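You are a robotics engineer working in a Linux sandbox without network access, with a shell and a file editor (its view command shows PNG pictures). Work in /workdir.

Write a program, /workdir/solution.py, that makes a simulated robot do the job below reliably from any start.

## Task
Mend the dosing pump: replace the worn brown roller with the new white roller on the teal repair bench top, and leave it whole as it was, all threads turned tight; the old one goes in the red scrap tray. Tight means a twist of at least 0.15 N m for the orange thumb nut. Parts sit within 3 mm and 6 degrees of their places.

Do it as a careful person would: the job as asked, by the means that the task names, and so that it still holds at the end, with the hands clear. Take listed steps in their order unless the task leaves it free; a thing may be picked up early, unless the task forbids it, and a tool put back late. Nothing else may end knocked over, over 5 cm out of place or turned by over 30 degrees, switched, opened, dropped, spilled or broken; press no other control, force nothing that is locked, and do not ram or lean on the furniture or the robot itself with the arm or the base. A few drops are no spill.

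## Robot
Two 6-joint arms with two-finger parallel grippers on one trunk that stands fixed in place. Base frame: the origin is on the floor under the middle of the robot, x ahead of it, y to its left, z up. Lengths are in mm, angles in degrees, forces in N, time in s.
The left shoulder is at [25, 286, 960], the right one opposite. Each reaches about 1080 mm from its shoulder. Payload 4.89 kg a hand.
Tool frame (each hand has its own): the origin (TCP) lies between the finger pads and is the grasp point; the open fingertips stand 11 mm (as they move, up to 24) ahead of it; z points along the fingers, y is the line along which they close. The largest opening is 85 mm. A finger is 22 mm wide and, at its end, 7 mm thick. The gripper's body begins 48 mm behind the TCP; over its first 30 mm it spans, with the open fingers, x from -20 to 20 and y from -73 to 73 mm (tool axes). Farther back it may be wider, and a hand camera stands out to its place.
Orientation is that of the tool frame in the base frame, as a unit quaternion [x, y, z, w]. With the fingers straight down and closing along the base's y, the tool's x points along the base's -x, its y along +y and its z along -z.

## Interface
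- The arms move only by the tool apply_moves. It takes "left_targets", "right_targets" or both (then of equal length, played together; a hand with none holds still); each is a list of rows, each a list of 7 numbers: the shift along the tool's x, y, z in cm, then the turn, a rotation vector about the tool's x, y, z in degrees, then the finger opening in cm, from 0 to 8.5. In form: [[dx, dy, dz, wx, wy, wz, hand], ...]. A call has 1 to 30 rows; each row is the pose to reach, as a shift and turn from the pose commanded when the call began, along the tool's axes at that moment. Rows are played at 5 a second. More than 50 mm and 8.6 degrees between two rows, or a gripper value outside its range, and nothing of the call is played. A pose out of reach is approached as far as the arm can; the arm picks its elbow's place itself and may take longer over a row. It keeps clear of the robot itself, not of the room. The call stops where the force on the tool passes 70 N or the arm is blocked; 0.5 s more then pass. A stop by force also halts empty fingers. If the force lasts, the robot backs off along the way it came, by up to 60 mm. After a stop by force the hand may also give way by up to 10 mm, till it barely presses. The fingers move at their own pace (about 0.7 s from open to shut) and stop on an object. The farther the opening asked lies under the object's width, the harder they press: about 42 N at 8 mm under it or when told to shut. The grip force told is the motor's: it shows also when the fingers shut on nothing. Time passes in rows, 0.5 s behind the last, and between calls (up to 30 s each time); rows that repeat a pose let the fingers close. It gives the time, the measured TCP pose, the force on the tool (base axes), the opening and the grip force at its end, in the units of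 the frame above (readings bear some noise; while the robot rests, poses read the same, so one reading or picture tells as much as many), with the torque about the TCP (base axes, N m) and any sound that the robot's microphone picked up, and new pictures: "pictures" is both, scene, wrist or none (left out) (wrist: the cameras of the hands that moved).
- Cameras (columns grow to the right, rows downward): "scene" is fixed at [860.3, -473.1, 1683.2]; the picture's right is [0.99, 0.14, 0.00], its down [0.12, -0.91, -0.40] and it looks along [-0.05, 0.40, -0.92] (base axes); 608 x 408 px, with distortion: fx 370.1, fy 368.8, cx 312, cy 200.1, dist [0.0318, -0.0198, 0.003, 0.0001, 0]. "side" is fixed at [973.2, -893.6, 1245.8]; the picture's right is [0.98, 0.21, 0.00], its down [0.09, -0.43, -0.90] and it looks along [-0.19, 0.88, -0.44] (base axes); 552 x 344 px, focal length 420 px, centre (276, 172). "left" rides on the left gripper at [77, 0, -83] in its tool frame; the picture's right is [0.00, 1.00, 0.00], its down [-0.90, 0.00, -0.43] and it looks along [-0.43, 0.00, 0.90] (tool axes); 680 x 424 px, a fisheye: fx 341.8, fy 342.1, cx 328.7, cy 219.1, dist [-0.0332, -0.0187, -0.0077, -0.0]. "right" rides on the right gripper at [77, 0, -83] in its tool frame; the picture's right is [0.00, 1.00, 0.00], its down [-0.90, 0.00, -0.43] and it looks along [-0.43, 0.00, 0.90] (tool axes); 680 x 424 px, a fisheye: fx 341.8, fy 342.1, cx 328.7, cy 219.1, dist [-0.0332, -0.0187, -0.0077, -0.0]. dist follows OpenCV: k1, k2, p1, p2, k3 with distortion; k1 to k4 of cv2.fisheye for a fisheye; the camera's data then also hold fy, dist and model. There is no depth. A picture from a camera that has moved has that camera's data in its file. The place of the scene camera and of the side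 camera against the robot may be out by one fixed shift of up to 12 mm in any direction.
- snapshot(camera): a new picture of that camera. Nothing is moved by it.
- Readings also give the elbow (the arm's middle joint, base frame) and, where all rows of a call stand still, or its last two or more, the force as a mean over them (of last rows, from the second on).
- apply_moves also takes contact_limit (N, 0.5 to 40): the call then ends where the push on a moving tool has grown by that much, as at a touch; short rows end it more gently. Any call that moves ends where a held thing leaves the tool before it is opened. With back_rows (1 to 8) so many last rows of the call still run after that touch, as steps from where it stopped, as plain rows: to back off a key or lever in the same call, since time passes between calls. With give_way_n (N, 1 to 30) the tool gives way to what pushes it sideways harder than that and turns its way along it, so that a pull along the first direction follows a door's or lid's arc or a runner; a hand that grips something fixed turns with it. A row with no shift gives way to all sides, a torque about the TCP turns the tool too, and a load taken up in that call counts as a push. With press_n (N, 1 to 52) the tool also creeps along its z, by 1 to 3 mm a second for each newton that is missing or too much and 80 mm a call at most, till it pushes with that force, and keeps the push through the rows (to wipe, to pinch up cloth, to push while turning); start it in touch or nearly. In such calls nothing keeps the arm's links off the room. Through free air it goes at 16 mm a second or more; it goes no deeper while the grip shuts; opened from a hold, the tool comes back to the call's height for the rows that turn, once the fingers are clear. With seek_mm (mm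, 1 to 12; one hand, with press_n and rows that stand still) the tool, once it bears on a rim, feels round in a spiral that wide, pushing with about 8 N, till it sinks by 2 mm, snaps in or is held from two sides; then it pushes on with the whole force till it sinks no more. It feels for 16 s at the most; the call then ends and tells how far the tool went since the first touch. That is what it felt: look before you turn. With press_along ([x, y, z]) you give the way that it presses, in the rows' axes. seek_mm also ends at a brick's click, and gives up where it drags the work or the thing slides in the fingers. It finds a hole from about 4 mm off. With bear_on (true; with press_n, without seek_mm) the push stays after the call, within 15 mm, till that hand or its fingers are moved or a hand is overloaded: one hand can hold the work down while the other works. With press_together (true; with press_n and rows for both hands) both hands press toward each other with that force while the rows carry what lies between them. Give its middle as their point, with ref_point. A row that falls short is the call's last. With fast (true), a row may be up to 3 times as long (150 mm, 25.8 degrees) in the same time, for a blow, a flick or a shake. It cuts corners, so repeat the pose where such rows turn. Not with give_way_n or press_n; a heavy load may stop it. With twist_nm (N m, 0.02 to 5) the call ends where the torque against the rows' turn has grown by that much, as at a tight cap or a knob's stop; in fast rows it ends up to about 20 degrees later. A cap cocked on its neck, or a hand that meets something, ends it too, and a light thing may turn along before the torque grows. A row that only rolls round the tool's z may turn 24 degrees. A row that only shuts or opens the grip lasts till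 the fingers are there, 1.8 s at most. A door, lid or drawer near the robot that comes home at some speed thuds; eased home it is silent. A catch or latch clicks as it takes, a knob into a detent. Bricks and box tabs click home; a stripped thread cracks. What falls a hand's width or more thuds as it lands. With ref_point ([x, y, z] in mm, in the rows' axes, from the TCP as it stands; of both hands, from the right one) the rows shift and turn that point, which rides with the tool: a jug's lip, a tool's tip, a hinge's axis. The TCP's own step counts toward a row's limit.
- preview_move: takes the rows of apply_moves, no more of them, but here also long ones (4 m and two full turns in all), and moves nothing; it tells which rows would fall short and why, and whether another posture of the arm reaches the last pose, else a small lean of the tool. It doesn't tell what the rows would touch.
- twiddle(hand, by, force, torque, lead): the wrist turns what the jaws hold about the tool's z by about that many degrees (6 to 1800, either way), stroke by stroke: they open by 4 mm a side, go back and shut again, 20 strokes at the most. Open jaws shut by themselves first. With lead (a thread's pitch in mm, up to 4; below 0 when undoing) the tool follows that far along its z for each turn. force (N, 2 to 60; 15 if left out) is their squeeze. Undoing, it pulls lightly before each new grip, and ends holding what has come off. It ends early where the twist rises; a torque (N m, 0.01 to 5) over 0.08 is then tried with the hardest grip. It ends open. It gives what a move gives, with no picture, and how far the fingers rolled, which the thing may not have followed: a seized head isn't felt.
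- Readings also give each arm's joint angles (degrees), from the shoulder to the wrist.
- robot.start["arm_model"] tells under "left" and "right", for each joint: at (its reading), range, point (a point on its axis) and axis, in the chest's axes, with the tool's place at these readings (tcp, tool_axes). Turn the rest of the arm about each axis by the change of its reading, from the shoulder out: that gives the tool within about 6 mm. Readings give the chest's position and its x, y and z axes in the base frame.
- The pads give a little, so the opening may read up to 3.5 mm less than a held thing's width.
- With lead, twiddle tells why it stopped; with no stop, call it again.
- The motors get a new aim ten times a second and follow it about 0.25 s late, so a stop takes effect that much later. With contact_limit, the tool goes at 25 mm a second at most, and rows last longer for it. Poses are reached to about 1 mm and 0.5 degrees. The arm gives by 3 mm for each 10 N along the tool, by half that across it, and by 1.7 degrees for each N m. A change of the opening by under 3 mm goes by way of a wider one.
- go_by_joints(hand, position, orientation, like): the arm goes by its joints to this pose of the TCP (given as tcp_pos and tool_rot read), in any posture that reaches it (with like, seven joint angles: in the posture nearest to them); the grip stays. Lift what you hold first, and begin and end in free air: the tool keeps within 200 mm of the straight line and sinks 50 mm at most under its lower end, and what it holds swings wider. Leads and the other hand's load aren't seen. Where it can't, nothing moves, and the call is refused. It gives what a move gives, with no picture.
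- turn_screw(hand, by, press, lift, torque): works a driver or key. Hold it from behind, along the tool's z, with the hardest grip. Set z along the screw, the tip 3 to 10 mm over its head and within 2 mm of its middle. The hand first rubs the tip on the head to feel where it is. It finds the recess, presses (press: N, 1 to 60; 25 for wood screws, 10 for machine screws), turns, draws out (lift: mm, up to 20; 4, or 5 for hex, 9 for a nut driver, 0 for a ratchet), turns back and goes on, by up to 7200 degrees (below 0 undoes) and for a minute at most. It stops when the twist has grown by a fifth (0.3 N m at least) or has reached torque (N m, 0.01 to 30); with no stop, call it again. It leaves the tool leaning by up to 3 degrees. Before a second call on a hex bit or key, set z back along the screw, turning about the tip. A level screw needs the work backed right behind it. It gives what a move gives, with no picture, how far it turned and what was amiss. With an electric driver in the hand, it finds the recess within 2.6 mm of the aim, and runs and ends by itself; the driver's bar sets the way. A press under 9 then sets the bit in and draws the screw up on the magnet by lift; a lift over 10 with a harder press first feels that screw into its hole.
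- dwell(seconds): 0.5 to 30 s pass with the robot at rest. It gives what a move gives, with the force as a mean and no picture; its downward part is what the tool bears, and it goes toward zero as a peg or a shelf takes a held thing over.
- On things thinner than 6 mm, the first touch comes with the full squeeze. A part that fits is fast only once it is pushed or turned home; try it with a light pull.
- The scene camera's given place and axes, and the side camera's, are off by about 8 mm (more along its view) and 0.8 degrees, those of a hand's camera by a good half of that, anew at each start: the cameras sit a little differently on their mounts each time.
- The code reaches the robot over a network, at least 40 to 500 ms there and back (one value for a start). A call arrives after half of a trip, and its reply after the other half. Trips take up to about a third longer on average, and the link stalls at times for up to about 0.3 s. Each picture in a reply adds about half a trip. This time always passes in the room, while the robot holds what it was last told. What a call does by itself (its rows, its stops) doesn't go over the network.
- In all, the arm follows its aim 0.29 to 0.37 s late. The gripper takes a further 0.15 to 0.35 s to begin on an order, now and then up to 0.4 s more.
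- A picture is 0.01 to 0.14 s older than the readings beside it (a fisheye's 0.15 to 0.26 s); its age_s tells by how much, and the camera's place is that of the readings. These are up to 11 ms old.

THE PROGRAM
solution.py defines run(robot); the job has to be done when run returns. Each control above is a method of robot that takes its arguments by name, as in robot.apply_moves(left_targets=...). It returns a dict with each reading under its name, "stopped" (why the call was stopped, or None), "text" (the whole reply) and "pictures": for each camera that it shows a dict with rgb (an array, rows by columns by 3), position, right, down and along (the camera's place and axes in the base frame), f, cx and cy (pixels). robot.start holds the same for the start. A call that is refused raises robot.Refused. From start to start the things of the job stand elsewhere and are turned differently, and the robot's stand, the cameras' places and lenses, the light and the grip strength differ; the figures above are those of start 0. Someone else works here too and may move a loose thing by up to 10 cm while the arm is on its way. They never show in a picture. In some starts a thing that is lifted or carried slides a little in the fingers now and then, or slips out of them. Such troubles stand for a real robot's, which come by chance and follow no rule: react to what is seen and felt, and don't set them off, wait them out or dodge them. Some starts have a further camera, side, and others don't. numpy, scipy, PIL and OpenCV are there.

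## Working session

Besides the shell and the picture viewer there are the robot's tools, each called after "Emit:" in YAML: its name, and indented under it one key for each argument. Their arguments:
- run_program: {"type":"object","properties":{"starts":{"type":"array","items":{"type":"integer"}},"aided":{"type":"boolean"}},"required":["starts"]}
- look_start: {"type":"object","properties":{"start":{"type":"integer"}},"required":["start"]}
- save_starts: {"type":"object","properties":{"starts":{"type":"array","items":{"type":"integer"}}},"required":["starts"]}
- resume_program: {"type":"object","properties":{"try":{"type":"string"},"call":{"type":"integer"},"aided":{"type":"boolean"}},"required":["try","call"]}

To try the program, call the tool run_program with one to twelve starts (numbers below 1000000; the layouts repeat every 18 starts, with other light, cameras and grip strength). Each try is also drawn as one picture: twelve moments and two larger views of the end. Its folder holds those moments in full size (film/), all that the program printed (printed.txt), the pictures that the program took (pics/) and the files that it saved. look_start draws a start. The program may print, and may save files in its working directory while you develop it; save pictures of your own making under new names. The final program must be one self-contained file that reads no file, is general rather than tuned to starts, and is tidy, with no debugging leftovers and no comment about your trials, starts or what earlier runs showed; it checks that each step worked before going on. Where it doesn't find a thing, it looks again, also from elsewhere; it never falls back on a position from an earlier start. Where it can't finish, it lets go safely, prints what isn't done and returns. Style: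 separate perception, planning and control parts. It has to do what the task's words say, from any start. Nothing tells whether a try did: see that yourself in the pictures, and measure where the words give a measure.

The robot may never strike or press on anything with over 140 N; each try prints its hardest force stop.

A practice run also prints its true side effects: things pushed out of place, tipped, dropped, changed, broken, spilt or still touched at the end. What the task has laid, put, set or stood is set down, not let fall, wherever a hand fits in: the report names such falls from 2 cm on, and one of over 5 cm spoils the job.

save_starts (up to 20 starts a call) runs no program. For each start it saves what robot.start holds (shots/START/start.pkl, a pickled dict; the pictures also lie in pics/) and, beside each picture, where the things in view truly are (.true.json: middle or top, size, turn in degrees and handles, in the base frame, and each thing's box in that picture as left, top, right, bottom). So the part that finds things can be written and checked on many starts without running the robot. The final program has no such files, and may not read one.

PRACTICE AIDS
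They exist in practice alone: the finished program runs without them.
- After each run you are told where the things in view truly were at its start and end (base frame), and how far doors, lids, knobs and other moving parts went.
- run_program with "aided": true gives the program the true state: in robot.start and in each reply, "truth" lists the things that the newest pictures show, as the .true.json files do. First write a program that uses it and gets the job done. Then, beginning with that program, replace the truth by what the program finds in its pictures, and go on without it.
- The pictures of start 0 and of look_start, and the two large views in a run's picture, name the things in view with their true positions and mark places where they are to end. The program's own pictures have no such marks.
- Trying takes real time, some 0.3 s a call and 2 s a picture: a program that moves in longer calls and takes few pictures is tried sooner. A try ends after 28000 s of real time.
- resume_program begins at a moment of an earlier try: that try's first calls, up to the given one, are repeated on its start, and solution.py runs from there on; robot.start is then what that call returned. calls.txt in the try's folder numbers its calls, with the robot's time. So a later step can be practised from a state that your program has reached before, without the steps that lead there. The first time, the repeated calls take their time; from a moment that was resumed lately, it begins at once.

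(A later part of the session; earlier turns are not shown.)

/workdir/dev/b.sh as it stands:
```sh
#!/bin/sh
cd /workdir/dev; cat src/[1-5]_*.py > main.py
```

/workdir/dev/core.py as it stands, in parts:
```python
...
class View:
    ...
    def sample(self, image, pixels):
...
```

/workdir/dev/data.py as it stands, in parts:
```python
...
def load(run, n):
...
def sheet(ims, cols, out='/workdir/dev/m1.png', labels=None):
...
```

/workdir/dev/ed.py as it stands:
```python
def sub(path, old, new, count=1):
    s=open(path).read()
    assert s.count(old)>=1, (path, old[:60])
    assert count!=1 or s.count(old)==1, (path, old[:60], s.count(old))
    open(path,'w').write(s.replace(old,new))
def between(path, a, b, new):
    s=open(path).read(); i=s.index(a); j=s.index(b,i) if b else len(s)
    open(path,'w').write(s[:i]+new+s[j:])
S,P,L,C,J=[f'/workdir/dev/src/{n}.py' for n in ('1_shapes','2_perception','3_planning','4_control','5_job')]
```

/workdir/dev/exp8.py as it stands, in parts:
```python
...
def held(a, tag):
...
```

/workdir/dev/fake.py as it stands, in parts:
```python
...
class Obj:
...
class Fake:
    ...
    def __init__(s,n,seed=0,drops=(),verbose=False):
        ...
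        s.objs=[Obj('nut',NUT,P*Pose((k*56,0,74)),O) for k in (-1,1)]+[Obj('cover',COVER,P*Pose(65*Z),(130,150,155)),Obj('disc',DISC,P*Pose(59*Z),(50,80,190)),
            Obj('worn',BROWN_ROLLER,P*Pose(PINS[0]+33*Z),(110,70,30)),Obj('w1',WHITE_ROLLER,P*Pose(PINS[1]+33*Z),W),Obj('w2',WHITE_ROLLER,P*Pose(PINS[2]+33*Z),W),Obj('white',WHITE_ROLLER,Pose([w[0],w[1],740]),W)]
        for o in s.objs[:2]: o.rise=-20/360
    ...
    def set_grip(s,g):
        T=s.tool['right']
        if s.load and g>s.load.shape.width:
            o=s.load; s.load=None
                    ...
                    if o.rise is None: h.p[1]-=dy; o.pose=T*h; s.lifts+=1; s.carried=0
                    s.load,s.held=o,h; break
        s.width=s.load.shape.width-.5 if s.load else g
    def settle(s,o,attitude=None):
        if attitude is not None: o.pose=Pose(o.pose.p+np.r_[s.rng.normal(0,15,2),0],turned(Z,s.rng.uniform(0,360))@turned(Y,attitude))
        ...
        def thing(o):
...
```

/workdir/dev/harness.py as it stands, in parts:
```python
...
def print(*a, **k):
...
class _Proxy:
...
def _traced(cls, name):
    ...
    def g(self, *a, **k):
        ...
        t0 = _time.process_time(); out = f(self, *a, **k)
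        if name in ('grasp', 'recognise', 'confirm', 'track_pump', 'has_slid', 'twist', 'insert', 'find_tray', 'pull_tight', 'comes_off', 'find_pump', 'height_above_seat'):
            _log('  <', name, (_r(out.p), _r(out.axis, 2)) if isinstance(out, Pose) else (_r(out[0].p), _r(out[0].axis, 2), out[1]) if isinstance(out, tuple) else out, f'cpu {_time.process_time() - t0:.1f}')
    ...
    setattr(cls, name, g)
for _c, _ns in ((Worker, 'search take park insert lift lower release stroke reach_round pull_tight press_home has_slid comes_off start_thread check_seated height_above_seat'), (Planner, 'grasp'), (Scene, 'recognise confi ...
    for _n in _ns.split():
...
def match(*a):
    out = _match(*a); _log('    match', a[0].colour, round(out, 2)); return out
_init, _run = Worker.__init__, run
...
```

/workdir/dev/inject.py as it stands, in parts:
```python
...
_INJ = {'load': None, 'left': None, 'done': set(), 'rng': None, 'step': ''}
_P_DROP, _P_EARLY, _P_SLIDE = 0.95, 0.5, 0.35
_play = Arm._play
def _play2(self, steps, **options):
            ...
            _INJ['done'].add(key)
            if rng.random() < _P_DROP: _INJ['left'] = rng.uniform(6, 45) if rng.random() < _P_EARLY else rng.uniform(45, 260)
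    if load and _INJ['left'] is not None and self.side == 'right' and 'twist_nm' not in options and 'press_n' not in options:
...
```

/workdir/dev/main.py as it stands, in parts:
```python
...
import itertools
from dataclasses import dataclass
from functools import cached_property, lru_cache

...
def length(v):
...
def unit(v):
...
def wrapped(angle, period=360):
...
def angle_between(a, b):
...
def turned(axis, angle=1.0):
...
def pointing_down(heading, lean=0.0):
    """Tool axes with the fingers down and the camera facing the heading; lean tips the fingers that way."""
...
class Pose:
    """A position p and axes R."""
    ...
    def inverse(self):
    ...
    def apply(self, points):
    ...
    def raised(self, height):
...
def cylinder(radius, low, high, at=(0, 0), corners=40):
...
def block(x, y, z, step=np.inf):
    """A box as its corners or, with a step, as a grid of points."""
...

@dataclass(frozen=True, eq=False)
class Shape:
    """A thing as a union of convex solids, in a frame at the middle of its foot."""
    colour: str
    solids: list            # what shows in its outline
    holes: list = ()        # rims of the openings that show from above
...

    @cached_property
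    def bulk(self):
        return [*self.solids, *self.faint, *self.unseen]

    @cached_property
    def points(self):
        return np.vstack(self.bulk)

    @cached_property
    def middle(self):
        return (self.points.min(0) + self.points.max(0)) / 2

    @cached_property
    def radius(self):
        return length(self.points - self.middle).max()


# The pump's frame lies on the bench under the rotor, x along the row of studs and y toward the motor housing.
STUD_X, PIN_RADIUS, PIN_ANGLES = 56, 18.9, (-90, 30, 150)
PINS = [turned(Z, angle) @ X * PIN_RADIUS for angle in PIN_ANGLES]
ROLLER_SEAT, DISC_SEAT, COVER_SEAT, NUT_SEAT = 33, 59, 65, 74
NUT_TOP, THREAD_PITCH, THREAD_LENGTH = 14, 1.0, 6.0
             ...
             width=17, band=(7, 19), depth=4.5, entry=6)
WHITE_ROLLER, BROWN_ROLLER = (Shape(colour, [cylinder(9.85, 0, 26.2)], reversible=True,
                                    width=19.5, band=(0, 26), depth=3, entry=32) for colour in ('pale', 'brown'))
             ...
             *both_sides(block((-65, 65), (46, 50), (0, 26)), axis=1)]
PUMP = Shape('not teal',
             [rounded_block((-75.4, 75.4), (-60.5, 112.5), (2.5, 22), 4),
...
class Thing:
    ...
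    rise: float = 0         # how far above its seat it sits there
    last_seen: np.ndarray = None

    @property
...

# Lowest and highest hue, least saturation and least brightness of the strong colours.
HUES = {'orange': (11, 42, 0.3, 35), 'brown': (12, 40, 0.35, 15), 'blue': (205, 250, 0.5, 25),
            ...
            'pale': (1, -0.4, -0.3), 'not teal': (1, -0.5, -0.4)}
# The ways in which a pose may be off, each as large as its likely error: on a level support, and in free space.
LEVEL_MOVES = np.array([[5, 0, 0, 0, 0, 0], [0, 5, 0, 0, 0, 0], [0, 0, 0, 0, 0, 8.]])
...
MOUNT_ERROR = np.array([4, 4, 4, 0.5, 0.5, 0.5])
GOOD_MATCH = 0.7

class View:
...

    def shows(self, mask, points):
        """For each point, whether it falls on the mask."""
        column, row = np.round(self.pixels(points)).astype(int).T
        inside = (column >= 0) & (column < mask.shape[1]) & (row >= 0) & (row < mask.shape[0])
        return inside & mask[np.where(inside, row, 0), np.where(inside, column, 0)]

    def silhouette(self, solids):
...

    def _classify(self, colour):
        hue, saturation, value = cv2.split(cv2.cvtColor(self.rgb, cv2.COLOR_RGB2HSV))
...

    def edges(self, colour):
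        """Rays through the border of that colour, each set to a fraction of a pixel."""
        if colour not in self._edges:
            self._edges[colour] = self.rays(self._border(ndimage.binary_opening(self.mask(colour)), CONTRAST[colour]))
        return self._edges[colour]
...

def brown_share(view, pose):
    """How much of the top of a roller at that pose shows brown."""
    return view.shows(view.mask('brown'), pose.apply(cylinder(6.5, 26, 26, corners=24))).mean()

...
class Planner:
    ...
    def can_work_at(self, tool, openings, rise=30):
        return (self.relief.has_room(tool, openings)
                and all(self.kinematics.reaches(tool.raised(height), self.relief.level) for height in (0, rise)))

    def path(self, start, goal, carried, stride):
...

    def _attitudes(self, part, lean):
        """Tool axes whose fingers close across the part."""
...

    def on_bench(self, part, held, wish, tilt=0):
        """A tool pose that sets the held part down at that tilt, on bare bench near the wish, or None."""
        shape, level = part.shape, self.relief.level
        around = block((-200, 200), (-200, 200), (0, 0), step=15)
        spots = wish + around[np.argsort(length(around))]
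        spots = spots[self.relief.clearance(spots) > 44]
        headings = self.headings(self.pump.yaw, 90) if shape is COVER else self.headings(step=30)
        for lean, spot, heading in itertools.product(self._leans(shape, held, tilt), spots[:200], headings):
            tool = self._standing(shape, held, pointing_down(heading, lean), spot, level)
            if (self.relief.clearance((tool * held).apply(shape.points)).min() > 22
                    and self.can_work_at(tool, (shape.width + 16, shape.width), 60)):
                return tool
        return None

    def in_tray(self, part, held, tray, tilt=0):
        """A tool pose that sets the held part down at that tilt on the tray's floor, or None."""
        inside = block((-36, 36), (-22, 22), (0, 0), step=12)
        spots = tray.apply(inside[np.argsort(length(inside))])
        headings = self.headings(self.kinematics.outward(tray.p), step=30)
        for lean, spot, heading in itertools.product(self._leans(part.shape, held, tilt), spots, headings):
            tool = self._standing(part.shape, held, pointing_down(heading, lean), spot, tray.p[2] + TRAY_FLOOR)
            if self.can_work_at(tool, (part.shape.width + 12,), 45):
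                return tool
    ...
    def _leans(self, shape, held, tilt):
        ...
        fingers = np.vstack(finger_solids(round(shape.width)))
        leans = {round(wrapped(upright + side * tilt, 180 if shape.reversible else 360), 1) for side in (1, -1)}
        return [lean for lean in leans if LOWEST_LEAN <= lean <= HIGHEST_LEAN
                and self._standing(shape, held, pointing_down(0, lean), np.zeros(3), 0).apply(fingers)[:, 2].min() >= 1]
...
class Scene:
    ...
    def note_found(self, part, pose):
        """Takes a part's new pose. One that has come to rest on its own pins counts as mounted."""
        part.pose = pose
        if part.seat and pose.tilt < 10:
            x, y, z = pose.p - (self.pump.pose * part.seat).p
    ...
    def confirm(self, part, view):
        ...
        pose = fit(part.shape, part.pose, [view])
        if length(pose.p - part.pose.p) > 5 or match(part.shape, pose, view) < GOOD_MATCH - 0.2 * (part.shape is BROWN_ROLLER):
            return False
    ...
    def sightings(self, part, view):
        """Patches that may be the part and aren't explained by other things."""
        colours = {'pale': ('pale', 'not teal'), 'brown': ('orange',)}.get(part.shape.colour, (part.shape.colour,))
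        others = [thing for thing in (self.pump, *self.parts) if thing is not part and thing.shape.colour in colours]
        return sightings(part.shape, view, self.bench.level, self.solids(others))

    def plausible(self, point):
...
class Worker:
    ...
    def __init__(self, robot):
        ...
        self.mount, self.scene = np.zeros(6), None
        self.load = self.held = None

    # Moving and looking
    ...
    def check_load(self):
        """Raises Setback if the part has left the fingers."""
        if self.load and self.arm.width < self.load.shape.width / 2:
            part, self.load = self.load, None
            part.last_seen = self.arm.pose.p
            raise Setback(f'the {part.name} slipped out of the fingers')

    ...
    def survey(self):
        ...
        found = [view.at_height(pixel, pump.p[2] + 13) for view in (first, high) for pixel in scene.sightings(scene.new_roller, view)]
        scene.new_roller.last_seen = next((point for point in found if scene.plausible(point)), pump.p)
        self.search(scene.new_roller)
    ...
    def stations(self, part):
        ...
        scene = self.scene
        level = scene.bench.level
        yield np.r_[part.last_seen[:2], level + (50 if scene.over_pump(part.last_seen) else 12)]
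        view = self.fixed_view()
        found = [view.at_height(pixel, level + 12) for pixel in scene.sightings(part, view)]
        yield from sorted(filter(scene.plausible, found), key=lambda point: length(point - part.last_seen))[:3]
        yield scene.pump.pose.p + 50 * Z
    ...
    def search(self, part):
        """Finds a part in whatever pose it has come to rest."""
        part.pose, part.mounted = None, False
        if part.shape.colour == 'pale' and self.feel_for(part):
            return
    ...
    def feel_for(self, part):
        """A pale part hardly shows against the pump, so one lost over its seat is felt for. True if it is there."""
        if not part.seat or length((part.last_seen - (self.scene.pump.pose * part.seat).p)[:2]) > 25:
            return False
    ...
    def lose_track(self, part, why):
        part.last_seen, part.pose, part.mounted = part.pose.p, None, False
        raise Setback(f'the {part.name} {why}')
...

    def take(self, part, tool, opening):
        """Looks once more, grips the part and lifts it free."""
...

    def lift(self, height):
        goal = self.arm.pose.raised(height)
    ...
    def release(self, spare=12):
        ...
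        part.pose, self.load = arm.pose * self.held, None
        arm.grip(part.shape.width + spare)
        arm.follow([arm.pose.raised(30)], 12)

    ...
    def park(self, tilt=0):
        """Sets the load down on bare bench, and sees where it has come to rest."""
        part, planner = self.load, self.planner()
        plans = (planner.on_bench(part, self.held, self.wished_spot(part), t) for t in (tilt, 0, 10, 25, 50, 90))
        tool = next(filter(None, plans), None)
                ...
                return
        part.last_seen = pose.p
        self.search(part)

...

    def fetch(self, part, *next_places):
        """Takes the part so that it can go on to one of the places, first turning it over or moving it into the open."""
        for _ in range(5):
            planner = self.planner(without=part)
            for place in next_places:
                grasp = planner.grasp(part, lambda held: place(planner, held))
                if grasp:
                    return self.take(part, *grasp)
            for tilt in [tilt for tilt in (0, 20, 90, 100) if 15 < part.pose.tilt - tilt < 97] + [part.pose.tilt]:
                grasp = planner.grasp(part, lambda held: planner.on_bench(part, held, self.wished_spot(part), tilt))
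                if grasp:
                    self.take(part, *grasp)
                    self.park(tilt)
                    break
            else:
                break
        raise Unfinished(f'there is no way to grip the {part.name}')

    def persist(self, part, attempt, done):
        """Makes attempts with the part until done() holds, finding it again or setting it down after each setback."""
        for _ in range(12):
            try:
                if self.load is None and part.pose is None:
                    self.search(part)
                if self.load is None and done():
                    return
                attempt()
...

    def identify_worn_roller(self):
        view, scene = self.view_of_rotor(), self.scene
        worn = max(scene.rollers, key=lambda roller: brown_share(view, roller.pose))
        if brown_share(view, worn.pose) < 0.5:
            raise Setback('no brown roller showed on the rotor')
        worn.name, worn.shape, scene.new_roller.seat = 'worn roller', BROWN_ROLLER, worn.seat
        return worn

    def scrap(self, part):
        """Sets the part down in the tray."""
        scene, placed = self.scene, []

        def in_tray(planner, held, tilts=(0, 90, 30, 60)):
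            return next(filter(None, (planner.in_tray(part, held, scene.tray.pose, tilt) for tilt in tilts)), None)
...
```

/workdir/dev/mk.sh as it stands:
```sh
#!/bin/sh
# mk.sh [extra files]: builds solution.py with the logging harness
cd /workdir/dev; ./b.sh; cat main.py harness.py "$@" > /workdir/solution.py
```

```bash
cd /workdir/dev; cat > w3.py <<'E'
from main import *
from data import *
from vis import overlay
def V(r): return View(r['pic'], r['mount'], r['w'])
rs=[load('r12_28',n) for n in (226,229)]; vs=[V(r) for r in rs]
x=[t for t in rs[1]['truth'] if 'brown' in t['name']][0]; print(x)
mid=np.array(x['centre'],float)
ims=[]
B=Shape('brown',BROWN_ROLLER.solids,holes=[cylinder(3,26,26)],holes_below=[cylinder(3,0,0)],reversible=True)
for S in (BROWN_ROLLER,B):
  for R in [np.eye(3)]+[turned(Z,s)@turned(Y,90) for s in (0,45,90,135)]:
    p=fit(S,Pose(mid-R@S.middle,R),vs,FREE_MOVES,(30,10,3)); print(round(p.tilt),np.round(p.apply(S.middle)-mid,1),round(support(S,p,vs)),[round(match(S,p,v),2) for v in vs])
    if R[2,2]==1: ims+=[overlay(v,[(S,p)],half=50,zoom=4,edges='brown') for v in vs]
sheet(ims,4)
E
python w3.py
```

```text
{'name': 'worn brown roller', 'centre': [890.0, -178.0, 786.0], 'size': [20.0, 19.0, 26.0], 'yaw': -27.0, 'tilt': 17, 'foot_top_z': [770.0, 803.0]}
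8 [ 3.1 -2.4 -4.3] 94 [np.float64(0.79), np.float64(0.76)]
71 [ 1.4 -2.   7.8] 62 [np.float64(0.82), np.float64(0.76)]
93 [ 0.5 -3.4  5.6] 77 [np.float64(0.78), np.float64(0.73)]
80 [ 2.  -5.8  3.1] 53 [np.float64(0.69), np.float64(0.68)]
81 [ 5.5 -1.6 -6.6] 65 [np.float64(0.76), np.float64(0.69)]
6 [ 3.  -2.3 -3.5] 112 [np.float64(0.78), np.float64(0.72)]
69 [ 1.6 -2.   7.9] 62 [np.float64(0.82), np.float64(0.77)]
110 [-1.9 -5.8  5.6] 95 [np.float64(0.78), np.float64(0.68)]
112 [ 1.4 -6.4  3.4] 68 [np.float64(0.63), np.float64(0.7)]
77 [ 4.6 -1.1 -5.8] 80 [np.float64(0.78), np.float64(0.71)]
```

View /workdir/dev/m1.png

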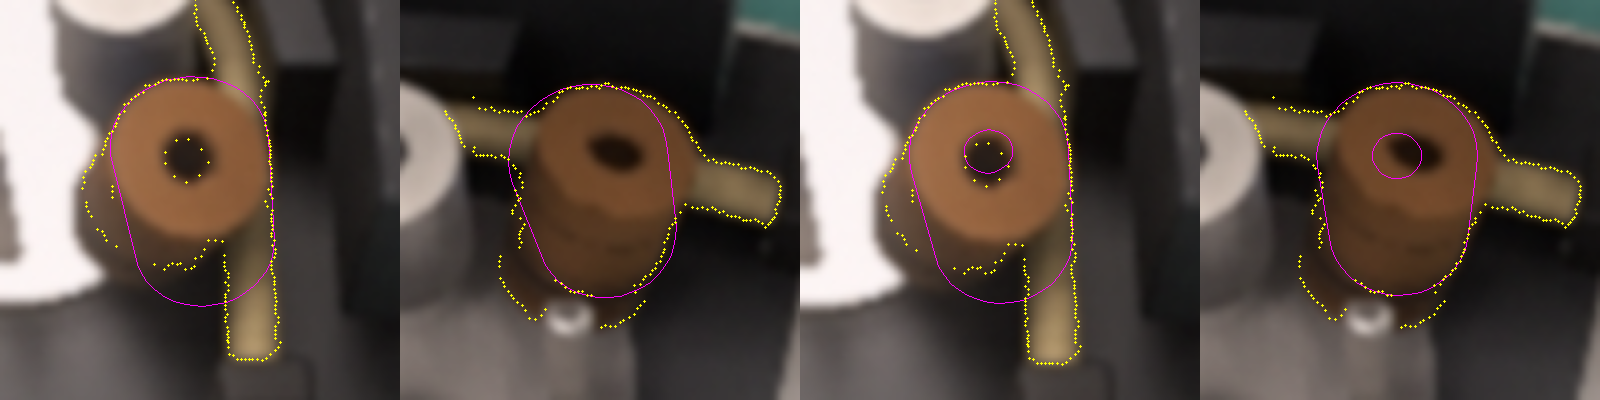

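```bash
cd /workdir/dev; cat > w4.py <<'E'
from main import *
from data import *
import os
def ld(f):
    r=pickle.load(open(f,'rb')); r['pic']['rgb']=cv2.imdecode(r['pic']['rgb'],1); return r
for d in sorted(glob.glob('../runs/009_*')+glob.glob('../runs/01[0-2]_*')):
    L=open(d+'/log.txt').read().split('\n')
    i=[k for k,l in enumerate(L) if 'put the worn' in l]
    if not i: continue
    n=next(int(l.split()[0]) for l in L[i[0]:] if 'snapshot right' in l)
    f=f'{d}/s{n:03d}_right.pkl'
    if not os.path.exists(f): continue
    r=ld(f); v=View(r['pic'],r['mount'],r['w']); Pm=Pose(*r['pump']); hsv=cv2.cvtColor(v.rgb,cv2.COLOR_RGB2HSV)
    def st(pts):
        c,rw=np.round(v.pixels(Pm.apply(pts))).astype(int).T; x=hsv[rw,c]; return ' '.join(f'{a}{np.percentile(x[:,k],10):.{p}f}-{np.percentile(x[:,k],90):.{p}f}' for k,(a,p) in enumerate((('h',0),('s',2),('v',0))))
    top=cylinder(6.5,59,59,PINS[0][:2]); cam=Pm.inverse().apply(v.pose.p); dd=unit((cam-PINS[0])*[1,1,0])
    side=np.array([PINS[0]+9.5*turned(Z,a)@dd+z*Z for a in (-50,-25,0,25,50) for z in (38,44,50,55)])
    tube=np.array([[s*31.3,y,47.5] for s in (1,-1) for y in range(-36,0,3)])
    print(d[-11:],'top',st(top),'| side',st(side),'| tube',st(tube))
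E
python w4.py; grep -B3 -A3 '^317 ' ../runs/012_start29/log.txt | cut -c1-220
```

```text
/009_start0 top h30-31 s0.41-0.46 v151-158 | side h27-31 s0.23-0.44 v70-122 | tube h50-53 s0.21-0.22 v163-213
009_start15 top h28-29 s0.52-0.54 v157-169 | side h28-30 s0.36-0.51 v73-134 | tube h43-44 s0.31-0.33 v171-221
/009_start4 top h28-29 s0.50-0.54 v159-168 | side h27-29 s0.34-0.51 v74-133 | tube h42-43 s0.30-0.32 v168-224
/009_start8 top h28-28 s0.51-0.55 v138-147 | side h28-31 s0.39-0.54 v55-102 | tube h42-44 s0.33-0.35 v156-187
010_start19 top h27-28 s0.50-0.54 v170-186 | side h25-28 s0.37-0.51 v75-145 | tube h39-41 s0.31-0.33 v163-245
010_start20 top h31-32 s0.45-0.51 v159-172 | side h29-31 s0.33-0.49 v90-147 | tube h48-49 s0.28-0.30 v193-217
010_start21 top h28-29 s0.50-0.55 v169-181 | side h27-29 s0.39-0.53 v84-142 | tube h41-43 s0.31-0.34 v179-239
/010_start9 top h31-32 s0.44-0.49 v153-163 | side h31-33 s0.27-0.47 v69-126 | tube h50-52 s0.25-0.28 v161-215
011_start22 top h26-27 s0.47-0.52 v162-174 | side h24-28 s0.29-0.49 v67-135 | tube h40-41 s0.28-0.31 v159-228
011_start23 top h28-29 s0.42-0.48 v147-163 | side h23-30 s0.17-0.46 v54-112 | tube h44-46 s0.24-0.26 v174-201
011_start24 top h30-31 s0.56-0.59 v163-169 | side h29-31 s0.47-0.57 v92-143 | tube h43-44 s0.37-0.39 v183-225
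011_start25 top h27-29 s0.49-0.53 v134-149 | side h27-30 s0.29-0.50 v49-93 | tube h42-44 s0.28-0.30 v148-197
012_start26 top h27-28 s0.49-0.55 v149-162 | side h27-29 s0.37-0.52 v69-128 | tube h41-42 s0.33-0.35 v155-206
012_start27 top h29-30 s0.48-0.51 v133-137 | side h28-30 s0.31-0.48 v68-112 | tube h46-47 s0.26-0.30 v142-189
012_start28 top h25-26 s0.54-0.58 v152-167 | side h24-26 s0.38-0.55 v62-109 | tube h35-37 s0.37-0.39 v179-212
012_start29 top h26-27 s0.50-0.53 v128-140 | side h25-29 s0.33-0.50 v51-106 | tube h41-42 s0.29-0.31 v139-188
    in_hand [0.1, 0.1, 0.9] [-0.0, -0.2, -0.1]
  < has_slid False cpu 0.1
      ~ HELD cover err [0.6, -0.5, -0.1] yaw -0.4 tilt 0.0/0 | pump [886.4, -151.1, 739.5] -45.13 bias [0.29, -0.01, -0.58]
317 t=614.2 apply (2, [0.01, 0.15, -1.12, -0.0, -0.0, -0.01, 0.0])  -> [795.4, -256.4, 799.5] J7 48.0 w 0.0 F [0.3, 0.2, 0.0] T [0.01, -0.01, 0.0] STOP stopped in row 2 (right hand): the held thing left the tool; the com
318 t=615.7 apply (1, [0.0, 0.0, 0.0, 0.0, 0.0, 0.0, 0.6])  -> [795.4, -256.4, 799.5] J7 48.0 w 5.9 F [-0.9, 0.5, -0.1] T [0.0, 0.01, -0.02] 
319 t=616.8 apply (1, [0.0, 0.0, 0.0, 0.0, 0.0, 0.0, 0.0])  -> [795.4, -256.4, 799.5] J7 48.0 w 0.0 F [0.7, -0.2, -0.1] T [0.02, -0.01, 0.01] 
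## 319 t=616.8 INJECTED drop of cover at [10.1, -138.7, 37.3] width 0.0
```

```bash
cd /workdir; grep -il 'left the tool' runs/*/printed.txt runs/*/calls.txt runs/*/log.txt 2>/dev/null; for f in $(grep -il 'left the tool' runs/00*/printed.txt); do echo $f; grep -i -B3 -m1 'left the tool' $f | cut -c1-240; done; grep -B14 'slipped' runs/010_*/log.txt | cut -c1-220 | head -40
```

```text
runs/006_start10/printed.txt
runs/008_start9/printed.txt
runs/011_start25/log.txt
runs/012_start26/log.txt
runs/012_start29/log.txt
runs/006_start10/printed.txt
   settled [-0.2 -0.3 -0.3]
grip 0 sim 2.1 real 3.5 t 257.7 pos [ 886.2 -150.5  831.4] err [ 1.  -0.5  0.1] [-0.09  0.21 -0.03] w 18.0 gf 35.0 F [-0.8 -0.1 -1. ] T [ 0.01  0.   -0.03] stop 
   truth disc_grip [('blue rotor disc', [886.0, -151.0, 809.0], -45.0, 0)]
disc up t 260.8 pos [ 886.  -150.3  856.2] err [0. 0. 0.] [0. 0. 0.] w 0.3 gf 24.0 F [ 0.2 -0.2  0.1] T [-0.02  0.01  0.  ] stop stopped in row 11 (right hand): the held thing left the tool; the comm
runs/008_start9/printed.txt
EV 0 up tcp [869.9  15.2 865.1] w 17.8 shift [110.3  -7.5  46.7] ([820.0, -46.0, 761.0], 178) None None
EV 0 across tcp [870.1  14.8 864.9] w 0.1 shift [-24.3  -7.3  21.4] ([847.0, -30.0, 750.0], 90) stopped in row 1 (right hand): the held thing left the tool; the commanded pose is now the measured one None
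```

```bash
cd /workdir/dev; cp -r src src_v2; cat > e3.py <<'E'
from ed import *
import re
# colours
sub(S,"from dataclasses import dataclass\n","from dataclasses import dataclass, replace\n")
sub(S,'''@dataclass(frozen=True, eq=False)
class Shape:
    """A thing as a union of convex solids, in a frame at the middle of its foot."""
    colour: str
''','''@dataclass(frozen=True)
class Colour:
    hues: tuple = None      # lowest and highest; None for a colour that is told by its difference from the bench
    saturation: float = 0   # the least
    brightness: float = 0   # the least
    contrast: tuple = None  # the mix of red, green and blue that falls most clearly at its edge

    def resembles(self, other):
        if self.hues and other.hues:
            return self.hues[0] < other.hues[1] and other.hues[0] < self.hues[1]
        return self.hues == other.hues


ORANGE, BROWN = Colour((11, 42), 0.3, 35, (1, 0, -1)), Colour((12, 40), 0.35, 15, (0, 1, -1))
BLUE, RED = Colour((205, 250), 0.5, 25, (0, -1, 1)), Colour((-20, 11), 0.5, 40, (1, -1, 0))
YELLOW, TEAL = Colour((46, 72), 0.45, 90), Colour((150, 198), 0.28, 25)
PALE, NOT_TEAL = Colour(brightness=55, contrast=(1, -0.4, -0.3)), Colour(contrast=(1, -0.5, -0.4))


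@dataclass(frozen=True, eq=False)
class Shape:
    """A thing as a union of convex solids, in a frame at the middle of its foot."""
    colour: Colour
''')
between(S,"WHITE_ROLLER, BROWN_ROLLER =","TRAY = ","""ROLLER = Shape(PALE, [cylinder(9.85, 0, 26.2)], holes=[cylinder(3, 26, 26)], holes_below=[cylinder(3, 0, 0)],
               reversible=True, width=19.5, band=(0, 26), depth=3, entry=32)
""")
between(P,"# Lowest and highest hue","# The ways in which","")
between(P,"    def _classify(self, colour):","    def edges(self",'''    @cached_property
    def hsv(self):
        return cv2.cvtColor(self.rgb, cv2.COLOR_RGB2HSV)

    def _classify(self, colour):
        hue, saturation, brightness = cv2.split(self.hsv)

        def within(colour):
            low, high = colour.hues
            return ((hue - low) % 360 <= high - low) & (saturation >= colour.saturation) & (brightness >= colour.brightness)

        if colour not in (TEAL, NOT_TEAL, PALE):
            return within(colour)
        teal = within(TEAL)
        washed_out = saturation < (np.percentile(saturation[teal], 65) if teal.any() else 0.42) - 0.1
        if colour is PALE:
            return washed_out & (brightness > colour.brightness)
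        teal &= ~washed_out
        return teal if colour is TEAL else ~teal

''')
sub(P,"CONTRAST[colour]","colour.contrast")
sub(P,'''    def shows(self, mask, points):
        """For each point, whether it falls on the mask."""
        column, row = np.round(self.pixels(points)).astype(int).T
        inside = (column >= 0) & (column < mask.shape[1]) & (row >= 0) & (row < mask.shape[0])
        return inside & mask[np.where(inside, row, 0), np.where(inside, column, 0)]
''','''    def sample(self, image, points):
        """The value of a mask or channel where each point shows; 0 outside the picture."""
        column, row = np.round(self.pixels(points)).astype(int).T
        inside = (column >= 0) & (column < image.shape[1]) & (row >= 0) & (row < image.shape[0])
        return inside * image[np.where(inside, row, 0), np.where(inside, column, 0)]
''')
between(P,"def brown_share",None,'''def brown_on_top(view, pose):
    """The hues of those of 24 points on the top of a roller at that pose that show brown."""
    ring = pose.apply(cylinder(6.5, 26, 26, corners=24))
    return view.sample(view.hsv[..., 0], ring)[view.sample(view.mask(BROWN), ring)]

''')
sub(L,"view.shows(","view.sample(")
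between(L,"        colours = {'pale'","        return sightings(part.shape","""        others = [thing for thing in (self.pump, *self.parts)
                  if thing is not part and thing.shape.colour.resembles(part.shape.colour)]
""")
sub(L,"GOOD_MATCH - 0.2 * (part.shape is BROWN_ROLLER)","GOOD_MATCH")
between(C,"    def identify_worn_roller(self):","    def scrap(",'''    def identify_worn_roller(self):
        """Picks out the brown roller and notes its own hue, by which it is told from the beige tube."""
        view, scene = self.view_of_rotor(), self.scene
        worn = max(scene.rollers, key=lambda roller: len(brown_on_top(view, roller.pose)))
        hues = brown_on_top(view, worn.pose)
        if len(hues) < 12:
            raise Setback('no brown roller showed on the rotor')
        worn.shape = replace(ROLLER, colour=replace(BROWN, hues=(BROWN.hues[0], float(np.median(hues)) + 6)))
        worn.name, scene.new_roller.seat = 'worn roller', worn.seat
        return worn

''')
for f in (S,P,L,C):
    s=open(f).read()
    for k in ('orange','brown','blue','red','yellow','not teal','teal','pale'):
        s=s.replace(f"== '{k}'","is "+k.upper().replace(' ','_')).replace(f"!= '{k}'","is not "+k.upper().replace(' ','_')).replace(f"'{k}'",k.upper().replace(' ','_'))
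    s=s.replace('WHITE_ROLLER','ROLLER'); open(f,'w').write(s)
# last seen as a pose, nearest symmetric pose
sub(S,"    last_seen: np.ndarray = None\n","    last_seen: Pose = None\n")
sub(L,'''        """Takes a part's new pose. One that has come to rest on its own pins counts as mounted."""
        part.pose = pose
''','''        """Takes a part's new pose, turned as little as its symmetry allows. On its own pins it counts as mounted."""
        alike = [pose * Pose(R=turned(Z, spin)) for spin in range(0, 360, part.shape.symmetry or 360)]
        part.pose = max(alike, key=lambda pose: pose.R[:, 0] @ part.last_seen.R[:, 0])
''')
sub(C,"part.last_seen = self.arm.pose.p\n","part.last_seen = self.arm.pose * self.held\n")
sub(C,"next((point for point in found if scene.plausible(point)), pump.p)","Pose(next(filter(scene.plausible, found), pump.p))")
sub(C,"""        level = scene.bench.level
        yield np.r_[part.last_seen[:2], level + (50 if scene.over_pump(part.last_seen) else 12)]
""","""        level, last = scene.bench.level, part.last_seen.p
        yield np.r_[last[:2], level + (50 if scene.over_pump(last) else 12)]
""")
sub(C,"length(point - part.last_seen))","length(point - last))")
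sub(C,"length((part.last_seen - (self","length((part.last_seen.p - (self")
sub(C,"part.last_seen, part.pose, part.mounted = part.pose.p, None, False","part.last_seen, part.pose, part.mounted = part.pose, None, False",2)
sub(C,"        part.last_seen = pose.p\n","        part.last_seen = pose\n")
# blind take after a fresh find, pinch
sub(C,"        self.load = self.held = None\n","        self.load = self.held = self.held_width = self.just_found = None\n")
sub(C,"self.arm.width < self.load.shape.width / 2:","self.arm.width < self.held_width / 2:")
sub(C,"""        part.pose, part.mounted = None, False
        if part.shape.colour is PALE""","""        part.pose, part.mounted, self.just_found = None, False, part
        if part.shape.colour is PALE""")
between(C,"    def take(self, part, tool, opening):","    def lift(self",'''    def take(self, part, tool, opening, squarely=True):
        """Looks once more, grips the part and lifts it free. A part just found may be hidden in that last look."""
        arm, scene, shape, planned = self.arm, self.scene, part.shape, part.pose
        self.travel(tool.raised(28), opening)
        view = self.look()
        if part.mounted:
            self.watch_pump(view)
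        elif not scene.confirm(part, view) and part is not self.just_found:
            self.lose_track(part, 'was not where it had been')
        tool = part.pose * planned.inverse() * tool
        blocked = self.descend(tool) and arm.pose.p[2] > tool.p[2] + 2.5
        if not blocked:
            arm.grip(0)
        if blocked or arm.width < 6 or squarely and abs(arm.width - shape.width) > 4:
            arm.grip(opening)
            arm.feel(arm.pose.raised(30), 10, 5)
            if part.mounted and blocked:
                raise Setback(f'the fingers did not get round the {part.name}')
            self.lose_track(part, 'could not be gripped')
        if not part.mounted and part.pose.tilt < 1:
            scene.confirm(part, self.look())
        self.hold(part, arm.pose.inverse() * part.pose)
        self.lift(shape.entry + 5)

    def hold(self, part, held):
        """Notes the part as the hand's load. The fingers have centred it between them."""
        held.p[1] -= held.apply(np.mean(part.shape.band) * Z)[1]
        self.load, self.held, self.held_width, self.just_found = part, held, self.arm.width, None
        part.pose, part.mounted = None, False

''')
sub(C,"        arm.grip(part.shape.width + spare)\n","        arm.grip(arm.width + spare)\n")
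sub(C,"for t in (tilt, 0, 10, 25, 50, 90))","for t in (tilt, None))")
sub(C,'''"""Sets the load down on bare bench, and sees where it has come to rest."""''','''"""Sets the load down on bare bench, at that tilt if it can be done, and sees where it has come to rest."""''')
between(C,"    def fetch(self","    def persist(",'''    def fetch(self, part, *next_places):
        """Takes the part so that it can go on to one of the places, first rearranging it if need be."""
        for _ in range(5):
            planner = self.planner(without=part)
            for place in next_places:
                grasp = planner.grasp(part, lambda held: place(planner, held))
                if grasp:
                    return self.take(part, *grasp)
            self.rearrange(part, planner)
        raise Unfinished(f'the {part.name} can not be set up for a good grip')

    def rearrange(self, part, planner):
        """Turns a fallen part toward upright or, failing that, moves it out into the open."""
        for tilt in (0, 20, 90, 100):
            if 15 < part.pose.tilt - tilt < HIGHEST_LEAN - LOWEST_LEAN:
                grasp = planner.grasp(part, lambda held: planner.on_bench(part, held, self.wished_spot(part), tilt))
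                if grasp:
                    self.take(part, *grasp)
                    return self.park(tilt)
        pinch = planner.pinch(part)
        if pinch is None:
            raise Unfinished(f'there is no way to grip the {part.name}')
        self.take(part, *pinch, squarely=False)
        self.park(None)

''')
sub(L,"    def _attitudes(self, part, lean):",'''    def pinch(self, part):
        """A tool pose and opening for any grip at all on a part that is hemmed in, or None. Narrow grips hold best."""
        points, middle = part.pose.apply(part.shape.points), part.pose.apply(part.shape.middle)
        headings = sorted(self.headings(), key=lambda heading: np.ptp(points @ pointing_down(heading)[:, 1]) // 3)
        for depth, lean, aside, heading in itertools.product((11, 8, 6), LEANS[:6], (0, 4, -4, 8, -8), headings):
            R = pointing_down(heading, lean)
            width = np.ptp(points @ R[:, 1])
            tool = Pose([*middle[:2], points[:, 2].max() - depth] - R @ (aside, 0, fingertip(width)), R)
            if width + 9 < FULL_OPENING and self.can_work_at(tool, (width + 9, width)):
                return tool, width + 9
        return None

    def _attitudes(self, part, lean):''')
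sub(L,'''"""A tool pose that sets the held part down at that tilt, on bare bench near the wish, or None."""''','''"""A tool pose that sets the held part down at that tilt (None: any) on bare bench near the wish, or None."""''')
sub(L,"""        leans = {round(wrapped(upright + side * tilt, 180 if shape.reversible else 360), 1) for side in (1, -1)}
""","""        period = 180 if shape.reversible else 360
        leans = LEANS if tilt is None else {round(wrapped(upright + side * tilt, period), 1) for side in (1, -1)}
""")
sub(C,"(0, 90, 30, 60)","(0, 90, None)")
sub('harness.py',"a[0].colour, round","a[0].colour.hues, round")
sub('harness.py',"(Planner, 'grasp')","(Planner, 'grasp pinch')")
sub('harness.py',"('grasp', 'recognise'","('grasp', 'pinch', 'lower', 'recognise'")
sub('fake.py',"Obj('worn',BROWN_ROLLER","Obj('worn',ROLLER")
s=open('fake.py').read().replace('WHITE_ROLLER','ROLLER'); open('fake.py','w').write(s)
E
python e3.py; ./b.sh; python -m pyflakes main.py 2>&1 | head; grep -n "self.load, self.held = \|part.pose, self.load\|in_tray(planner" main.py
cat > w5.py <<'E'
from main import *
from data import *
from vis import overlay
def V(r): return View(r['pic'], r['mount'], r['w'])
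import pickle
kin=Kinematics(pickle.load(open('/workdir/shots/0/start.pkl','rb')),'right')
def setup(run,ns):
    rs=[load(run,n) for n in ns]; vs=[V(r) for r in rs]; sc=Scene(Pose(*rs[0]['pump'])); sc.bench.bare[:]=True
    sc.tray.pose=Pose([1056,-278,740],turned(Z,-45)); return rs,vs,sc
def off(*parts):
    for p in parts: p.pose,p.mounted=None,False
ims=[]
rs,vs,sc=setup('r12_28',(226,229)); w=sc.rollers[0]; off(*sc.nuts,sc.cover,sc.disc,w)
w.shape=replace(ROLLER,colour=replace(BROWN,hues=(12,31.5))); p=sc.recognise(w,vs); print(p.apply(ROLLER.middle),p.tilt,[match(w.shape,p,v) for v in vs]); w.pose=p
ims+=[overlay(v,[(w.shape,p)],half=50,zoom=4,edges=w.shape.colour) for v in vs]
pl=Planner(kin,sc.relief(w),sc.pump.pose); g=pl.grasp(w,lambda h:1); print('grasp',g and (g[0].p,g[0].axis,g[0].R[:,1],g[1])); g=pl.pinch(w); print('pinch',g and (g[0].p,g[0].axis,g[0].R[:,1],g[1]))
rs,vs,sc=setup('r12_27',(146,149)); w=sc.nuts[1]; off(*sc.nuts); p=sc.recognise(w,vs); w.pose=p; print(p.p,p.axis)
pl=Planner(kin,sc.relief(w),sc.pump.pose); g=pl.pinch(w); print('pinch',g and (g[0].p,g[0].axis,g[0].R[:,1],g[1]))
ims+=[overlay(v,[(w.shape,p)],half=50,zoom=4,edges=w.shape.colour) for v in vs]
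sheet(ims,4)
E
python w5.py
```

```text
python3.13: No module named pyflakes
1306:        part.pose, self.load = arm.pose * self.held, None
1433:        def in_tray(planner, held, tilts=(0, 90, None)):
1439:                self.fetch(part, lambda planner, held: in_tray(planner, held, as_it_lies), in_tray)
[ 889.67648344 -177.86622633  785.68042317] 16.924138745917382 [np.float64(0.8869181638746666), np.float64(0.9376885740522104)]
grasp None
pinch None
[ 975.79196777 -252.16451442  752.34262955] [ 1.51319049e-01  9.88484975e-01 -2.80037935e-16]
pinch (array([ 972.49300314, -240.88611247,  777.31297606]), array([ 0.18299571, -0.18302969, -0.96592583]), array([-0.70717241, -0.70704114,  0.        ]), np.float64(32.68305319546806))
```

View /workdir/dev/m1.png

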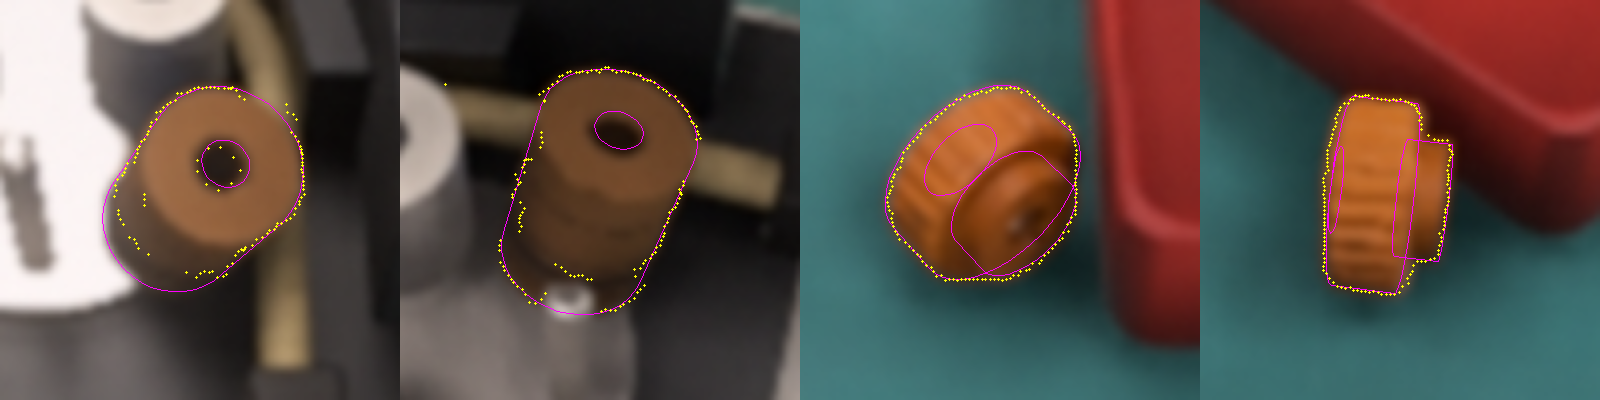

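```bash
cd /workdir/dev; cat > e4.py <<'E'
from ed import *
between(L,"    def pinch(self, part):","    def _attitudes(self, part, lean):",'''    def pinch(self, part):
        """A tool pose and opening for any grip at all on the top of a part that is hemmed in, or None."""
        points = part.pose.apply(part.shape.points)
        for depth, spare in itertools.product((12, 9, 6), (9, 5)):
            level = points[:, 2].max() - depth
            top = points[points[:, 2] > level]
            spans = sorted(((top @ pointing_down(heading)[:, 1], heading) for heading in self.headings()), key=lambda s: np.ptp(s[0]) // 3)
            for lean, aside, (span, heading) in itertools.product(LEANS[:6], (0, 5, -5, 10, -10), spans):
                R, width, middle = pointing_down(heading, lean), np.ptp(span), np.r_[top.mean(0)[:2], level]
                tool = Pose(middle - R @ (aside, middle @ R[:, 1] - span.min() - width / 2, fingertip(width)), R)
                if width + spare < FULL_OPENING and self.can_work_at(tool, (width + spare, width)):
                    return tool, width + spare
        return None

''')
E
python e4.py; ./b.sh; time python w5.py
```

```text
[ 889.67648344 -177.86622633  785.68042317] 16.924138745917382 [np.float64(0.8869181638746666), np.float64(0.9376885740522104)]
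grasp None
pinch (array([ 892.4758959 , -189.00139129,  818.36287728]), array([-0.12776148,  0.48340149, -0.8660254 ]), array([-0.96680299, -0.25552297,  0.        ]), np.float64(24.64503716295576))
[ 975.79196777 -252.16451442  752.34262955] [ 1.51319049e-01  9.88484975e-01 -2.80037935e-16]
pinch (array([ 973.99187091, -240.2236619 ,  776.31873304]), array([ 0.18299571, -0.18302969, -0.96592583]), array([-0.70717241, -0.70704114,  0.        ]), np.float64(32.563851997713755))
real	0m6.888s
user	0m6.834s
sys	0m0.216s
```

```bash
cd /workdir/dev; python - <<'E'
from ed import *
sub('inject.py',"0.95, 0.5, 0.35","0.85, 0.8, 0.15")
sub('inject.py',"rng.uniform(6, 45) if","rng.uniform(15, 62) if")
sub('inject.py',"rng.uniform(45, 260)","rng.uniform(60, 200)")
E
(python fake.py 0 "[(1,60,90),(5,50,90)]" 2>&1 | tail -30 > f0.log) & (python fake.py 15 "[(2,45,180),(7,30,90)]" 2>&1 | tail -30 > f8.log); wait; grep -v Next f0.log f8.log; ./mk.sh inject.py
```

```text
f0.log:   ** dropped nut [-105.  -34.   13.] 90
f0.log:Trying again: the left thumb nut slipped out of the fingers.
f0.log:   ** dropped worn [ -9. -21.  43.] 90
f0.log:Trying again: the worn roller slipped out of the fingers.
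f0.log:Trying again: the left thumb nut could not be gripped.
f0.log:Trying again: the left thumb nut could not be gripped.
f0.log:Trying again: the left thumb nut could not be gripped.
f0.log:Trying again: the left thumb nut could not be gripped.
f0.log:Trying again: the left thumb nut could not be gripped.
f0.log:Trying again: the left thumb nut could not be gripped.
f0.log:Trying again: the left thumb nut could not be gripped.
f0.log:Trying again: the left thumb nut could not be gripped.
f0.log:Trying again: the left thumb nut could not be gripped.
f0.log:Trying again: the left thumb nut could not be gripped.
f0.log:Trying again: the left thumb nut could not be gripped.
f0.log:Trying again: the left thumb nut could not be gripped.
f0.log:Not done: "fit the left thumb nut" and the steps after it, because the left thumb nut gave too much trouble.
f0.log:== 0 (False, [0, 0, 1, 1, 1, 1]) {} sim 607 calls 442 pics 78 seeks 0 cpu 184
f8.log:   ** dropped nut [ 65. -11. 100.] 180
f8.log:Trying again: the right thumb nut slipped out of the fingers.
f8.log:   ** dropped disc [ 7. -7. 92.] 90
f8.log:Trying again: the rotor disc slipped out of the fingers.
f8.log:Trying again: the rotor disc could not be gripped.
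f8.log:Trying again: the rotor disc could not be gripped.
f8.log:Trying again: the rotor disc could not be gripped.
f8.log:Trying again: the rotor disc could not be gripped.
f8.log:Trying again: the rotor disc could not be gripped.
f8.log:Trying again: the rotor disc could not be gripped.
f8.log:Trying again: the rotor disc could not be gripped.
f8.log:Trying again: the rotor disc could not be gripped.
f8.log:Trying again: the rotor disc could not be gripped.
f8.log:Trying again: the rotor disc could not be gripped.
f8.log:Trying again: the rotor disc could not be gripped.
f8.log:Not done: "take off the rotor disc" and the steps after it, because the rotor disc gave too much trouble.
f8.log:== 15 (False, [0, 0, 0, 0, 0, 0]) {} sim 508 calls 335 pics 62 seeks 0 cpu 190
```

```bash
cd /workdir/dev; python - <<'E'
from ed import *
sub('fake.py',"""                    s.load,s.held=o,h; break
        s.width=s.load.shape.width-.5 if s.load else g
""","""                    s.load,s.held,s.gw=o,h,o.shape.width; break
            else:
                for o in s.objs:
                    h=T.inverse()*o.pose; q=h.apply(o.shape.points); q=q[(abs(q[:,0])<11)&(q[:,2]<fingertip(s.width))&(q[:,2]>-14)]
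                    if o.rise is None and len(q)>4 and abs(q[:,1]).max()<s.width/2+1 and g<np.ptp(q[:,1]):
                        h.p[1]-=(q[:,1].max()+q[:,1].min())/2; o.pose=T*h; s.lifts+=1; s.carried=0; s.load,s.held,s.gw=o,h,np.ptp(q[:,1]); print('   pinched',o.name,round(s.gw)); break
        s.width=s.gw-.5 if s.load else g
""")
sub('fake.py',"if s.load and g>s.load.shape.width:","if s.load and g>s.gw:")
E
(python fake.py 0 "[(1,60,90),(5,50,90)]" 2>&1 | tail -30 > f0.log) & (python fake.py 15 "[(2,45,180),(8,30,90)]" 2>&1 | tail -30 > f8.log); wait; grep -v Next f0.log f8.log | uniq -c
```

```text
      1 f0.log:   ** dropped nut [-105.  -34.   13.] 90
      1 f0.log:Trying again: the left thumb nut slipped out of the fingers.
      1 f0.log:   ** dropped worn [ -9. -21.  43.] 90
      1 f0.log:Trying again: the worn roller slipped out of the fingers.
      1 f0.log:   pinched nut 26
      1 f0.log:   pinched nut 15
      3 f0.log:   pinched nut 17
      1 f0.log:Not done: "fit the left thumb nut" and the steps after it, because the left thumb nut can not be set up for a good grip.
      1 f0.log:== 0 (False, [0, 0, 1, 1, 1, 1]) {} sim 538 calls 363 pics 59 seeks 0 cpu 157
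      1 f8.log:   ** dropped nut [ 65. -11. 100.] 180
      1 f8.log:Trying again: the right thumb nut slipped out of the fingers.
      1 f8.log:   ** dropped worn [-19. -33.  59.] 90
      1 f8.log:Trying again: the worn roller slipped out of the fingers.
      1 f8.log:   !! off-centre grip nut call 375 [ 846. -183.  843.]
      1 f8.log:The pump is mended.
      1 f8.log:== 15 (True, [1, 1, 1, 1, 1, 1]) {'off-centre grip nut': 1} sim 702 calls 441 pics 63 seeks 0 cpu 134
```

```bash
cd /workdir/dev; cat > w6.py <<'E'
from main import *
import pickle,time,sys
class W(Worker):
    def __init__(s,n,pump):
        s.kinematics=Kinematics(pickle.load(open(f'/workdir/shots/{n}/start.pkl','rb')),'right')
        s.scene=sc=Scene(Pose([*pump,740],turned(Z,-45))); sc.bench.bare[:]=True; sc.tray.pose=Pose([pump[0]+170,pump[1]-127,740],turned(Z,-45))
    def take(s,part,tool,opening,squarely=True): s.out=f"{'T' if squarely else 'p'}{angle_between(tool.axis,-Z):.0f}"
    def park(s,tilt=0): s.out+=f'>{tilt}'
w=W(0,(886,-151)); sc=w.scene
for part,spot in ((sc.nuts[0],(-130,-40,0)),(sc.nuts[1],(105,-110,0)),(sc.new_roller,(-140,20,0))):
    row=[]; t0=time.time()
    for tilt,spin in [(180,0)]+[(90,a) for a in range(0,360,20)]:
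        if part.shape is ROLLER and (spin>=180 or tilt==180): continue
        R=turned(Z,spin)@turned(Y,tilt); p=Pose(sc.pump.pose.apply(spot),R); part.pose=p.raised(740-p.apply(part.shape.points)[:,2].min()); part.mounted=False
        try: w.rearrange(part,w.planner(part)); row.append(f'{spin}:{w.out}')
        except Unfinished: row.append(f'{spin}:none')
    print(part.name,*row,round(time.time()-t0)); part.pose=None
E
python w6.py
```

```text
left thumb nut 0:T60>90 0:p0>None 20:p0>None 40:p0>None 60:p0>None 80:T30>0 100:T30>0 120:T30>0 140:T30>0 160:T30>0 180:T30>0 200:T30>0 220:T30>0 240:T30>0 260:p0>None 280:p0>None 300:p0>None 320:p0>None 340:p0>None 32
right thumb nut 0:T60>90 0:p0>None 20:T12>20 40:T12>20 60:p0>None 80:p0>None 100:p0>None 120:T12>20 140:T30>0 160:T30>0 180:T30>0 200:T30>0 220:T30>0 240:T30>0 260:T30>0 280:T30>0 300:T30>0 320:T22>20 340:T12>20 30
white roller 0:T30>0 20:T30>0 40:T12>20 60:T12>20 80:T22>20 100:T30>0 120:T30>0 140:T30>0 160:T30>0 7
```

```bash
cd /workdir/dev; cat > e5.py <<'E'
from ed import *
between(L,"    def on_bench(self","    def in_tray(self, part",'''    def on_bench(self, part, held, wish, tilt=0):
        """A tool pose that sets the held part down at that tilt (None: any) on bare bench near the wish, or None."""
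        shape, level = part.shape, self.relief.level
        around = block((-200, 200), (-200, 200), (0, 0), step=15)
        spots = wish + around[np.argsort(length(around))]
        spots = spots[self.relief.clearance(spots) > 44][:200]
        headings = self.headings(self.pump.yaw, 90) if shape is COVER else self.headings(step=30)
        for lean in self._leans(shape, held, tilt):
            attitudes = [pointing_down(heading, lean) for heading in headings]
            choices = list(itertools.product(spots, attitudes))
            if tilt != 0:
                # A part that lies is easiest to right when its top faces the robot.
                outward = turned(Z, self.kinematics.outward(wish)) @ X
                choices.sort(key=lambda choice: round(choice[1] @ held.axis @ outward, 1))
            for spot, R in choices:
                tool = self._standing(shape, held, R, spot, level)
                if (self.can_work_at(tool, (shape.width + 16, shape.width), 60)
                        and self.relief.clearance((tool * held).apply(shape.points)).min() > 22):
                    return tool
        return None

''')
sub(L,"""        return (self.relief.has_room(tool, openings)
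                and all(self.kinematics.reaches(tool.raised(height), self.relief.level) for height in (0, rise)))
""","""        return (all(self.kinematics.reaches(tool.raised(height), self.relief.level) for height in (0, rise))
                and self.relief.has_room(tool, openings))
""")
E
python e5.py; ./b.sh; (python fake.py 0 "[(1,60,90),(5,50,90)]" 2>&1 | tail -30 > f0.log) & (python fake.py 8 "[(2,100,180),(8,30,90),(10,30,180)]" 2>&1 | tail -30 > f8.log); wait; grep -v Next f0.log f8.log | uniq -c
```

```text
      1 f0.log:   ** dropped nut [-105.  -34.   13.] 90
      1 f0.log:Trying again: the left thumb nut slipped out of the fingers.
      1 f0.log:   ** dropped worn [ -9. -21.  43.] 90
      1 f0.log:Trying again: the worn roller slipped out of the fingers.
      1 f0.log:   pinched nut 26
      1 f0.log:The pump is mended.
      1 f0.log:== 0 (True, [1, 1, 1, 1, 1, 1]) {} sim 673 calls 415 pics 59 seeks 0 cpu 83
      1 f8.log:   ** dropped nut [107. -51.  14.] 180
      1 f8.log:Trying again: the right thumb nut slipped out of the fingers.
      1 f8.log:   ** dropped cover [  27. -159.   68.] 90
      1 f8.log:Trying again: the cover slipped out of the fingers.
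      1 f8.log:   !! collision call 234 [ 799. -252.  824.]
     11 f8.log:Trying again: the hand could not get where it was going.
      1 f8.log:Not done: "fit the cover" and the steps after it, because the cover gave too much trouble.
      1 f8.log:== 8 (False, [0, 0, 0, 1, 1, 1]) {'collision': 33} sim 446 calls 302 pics 40 seeks 0 cpu 58
```

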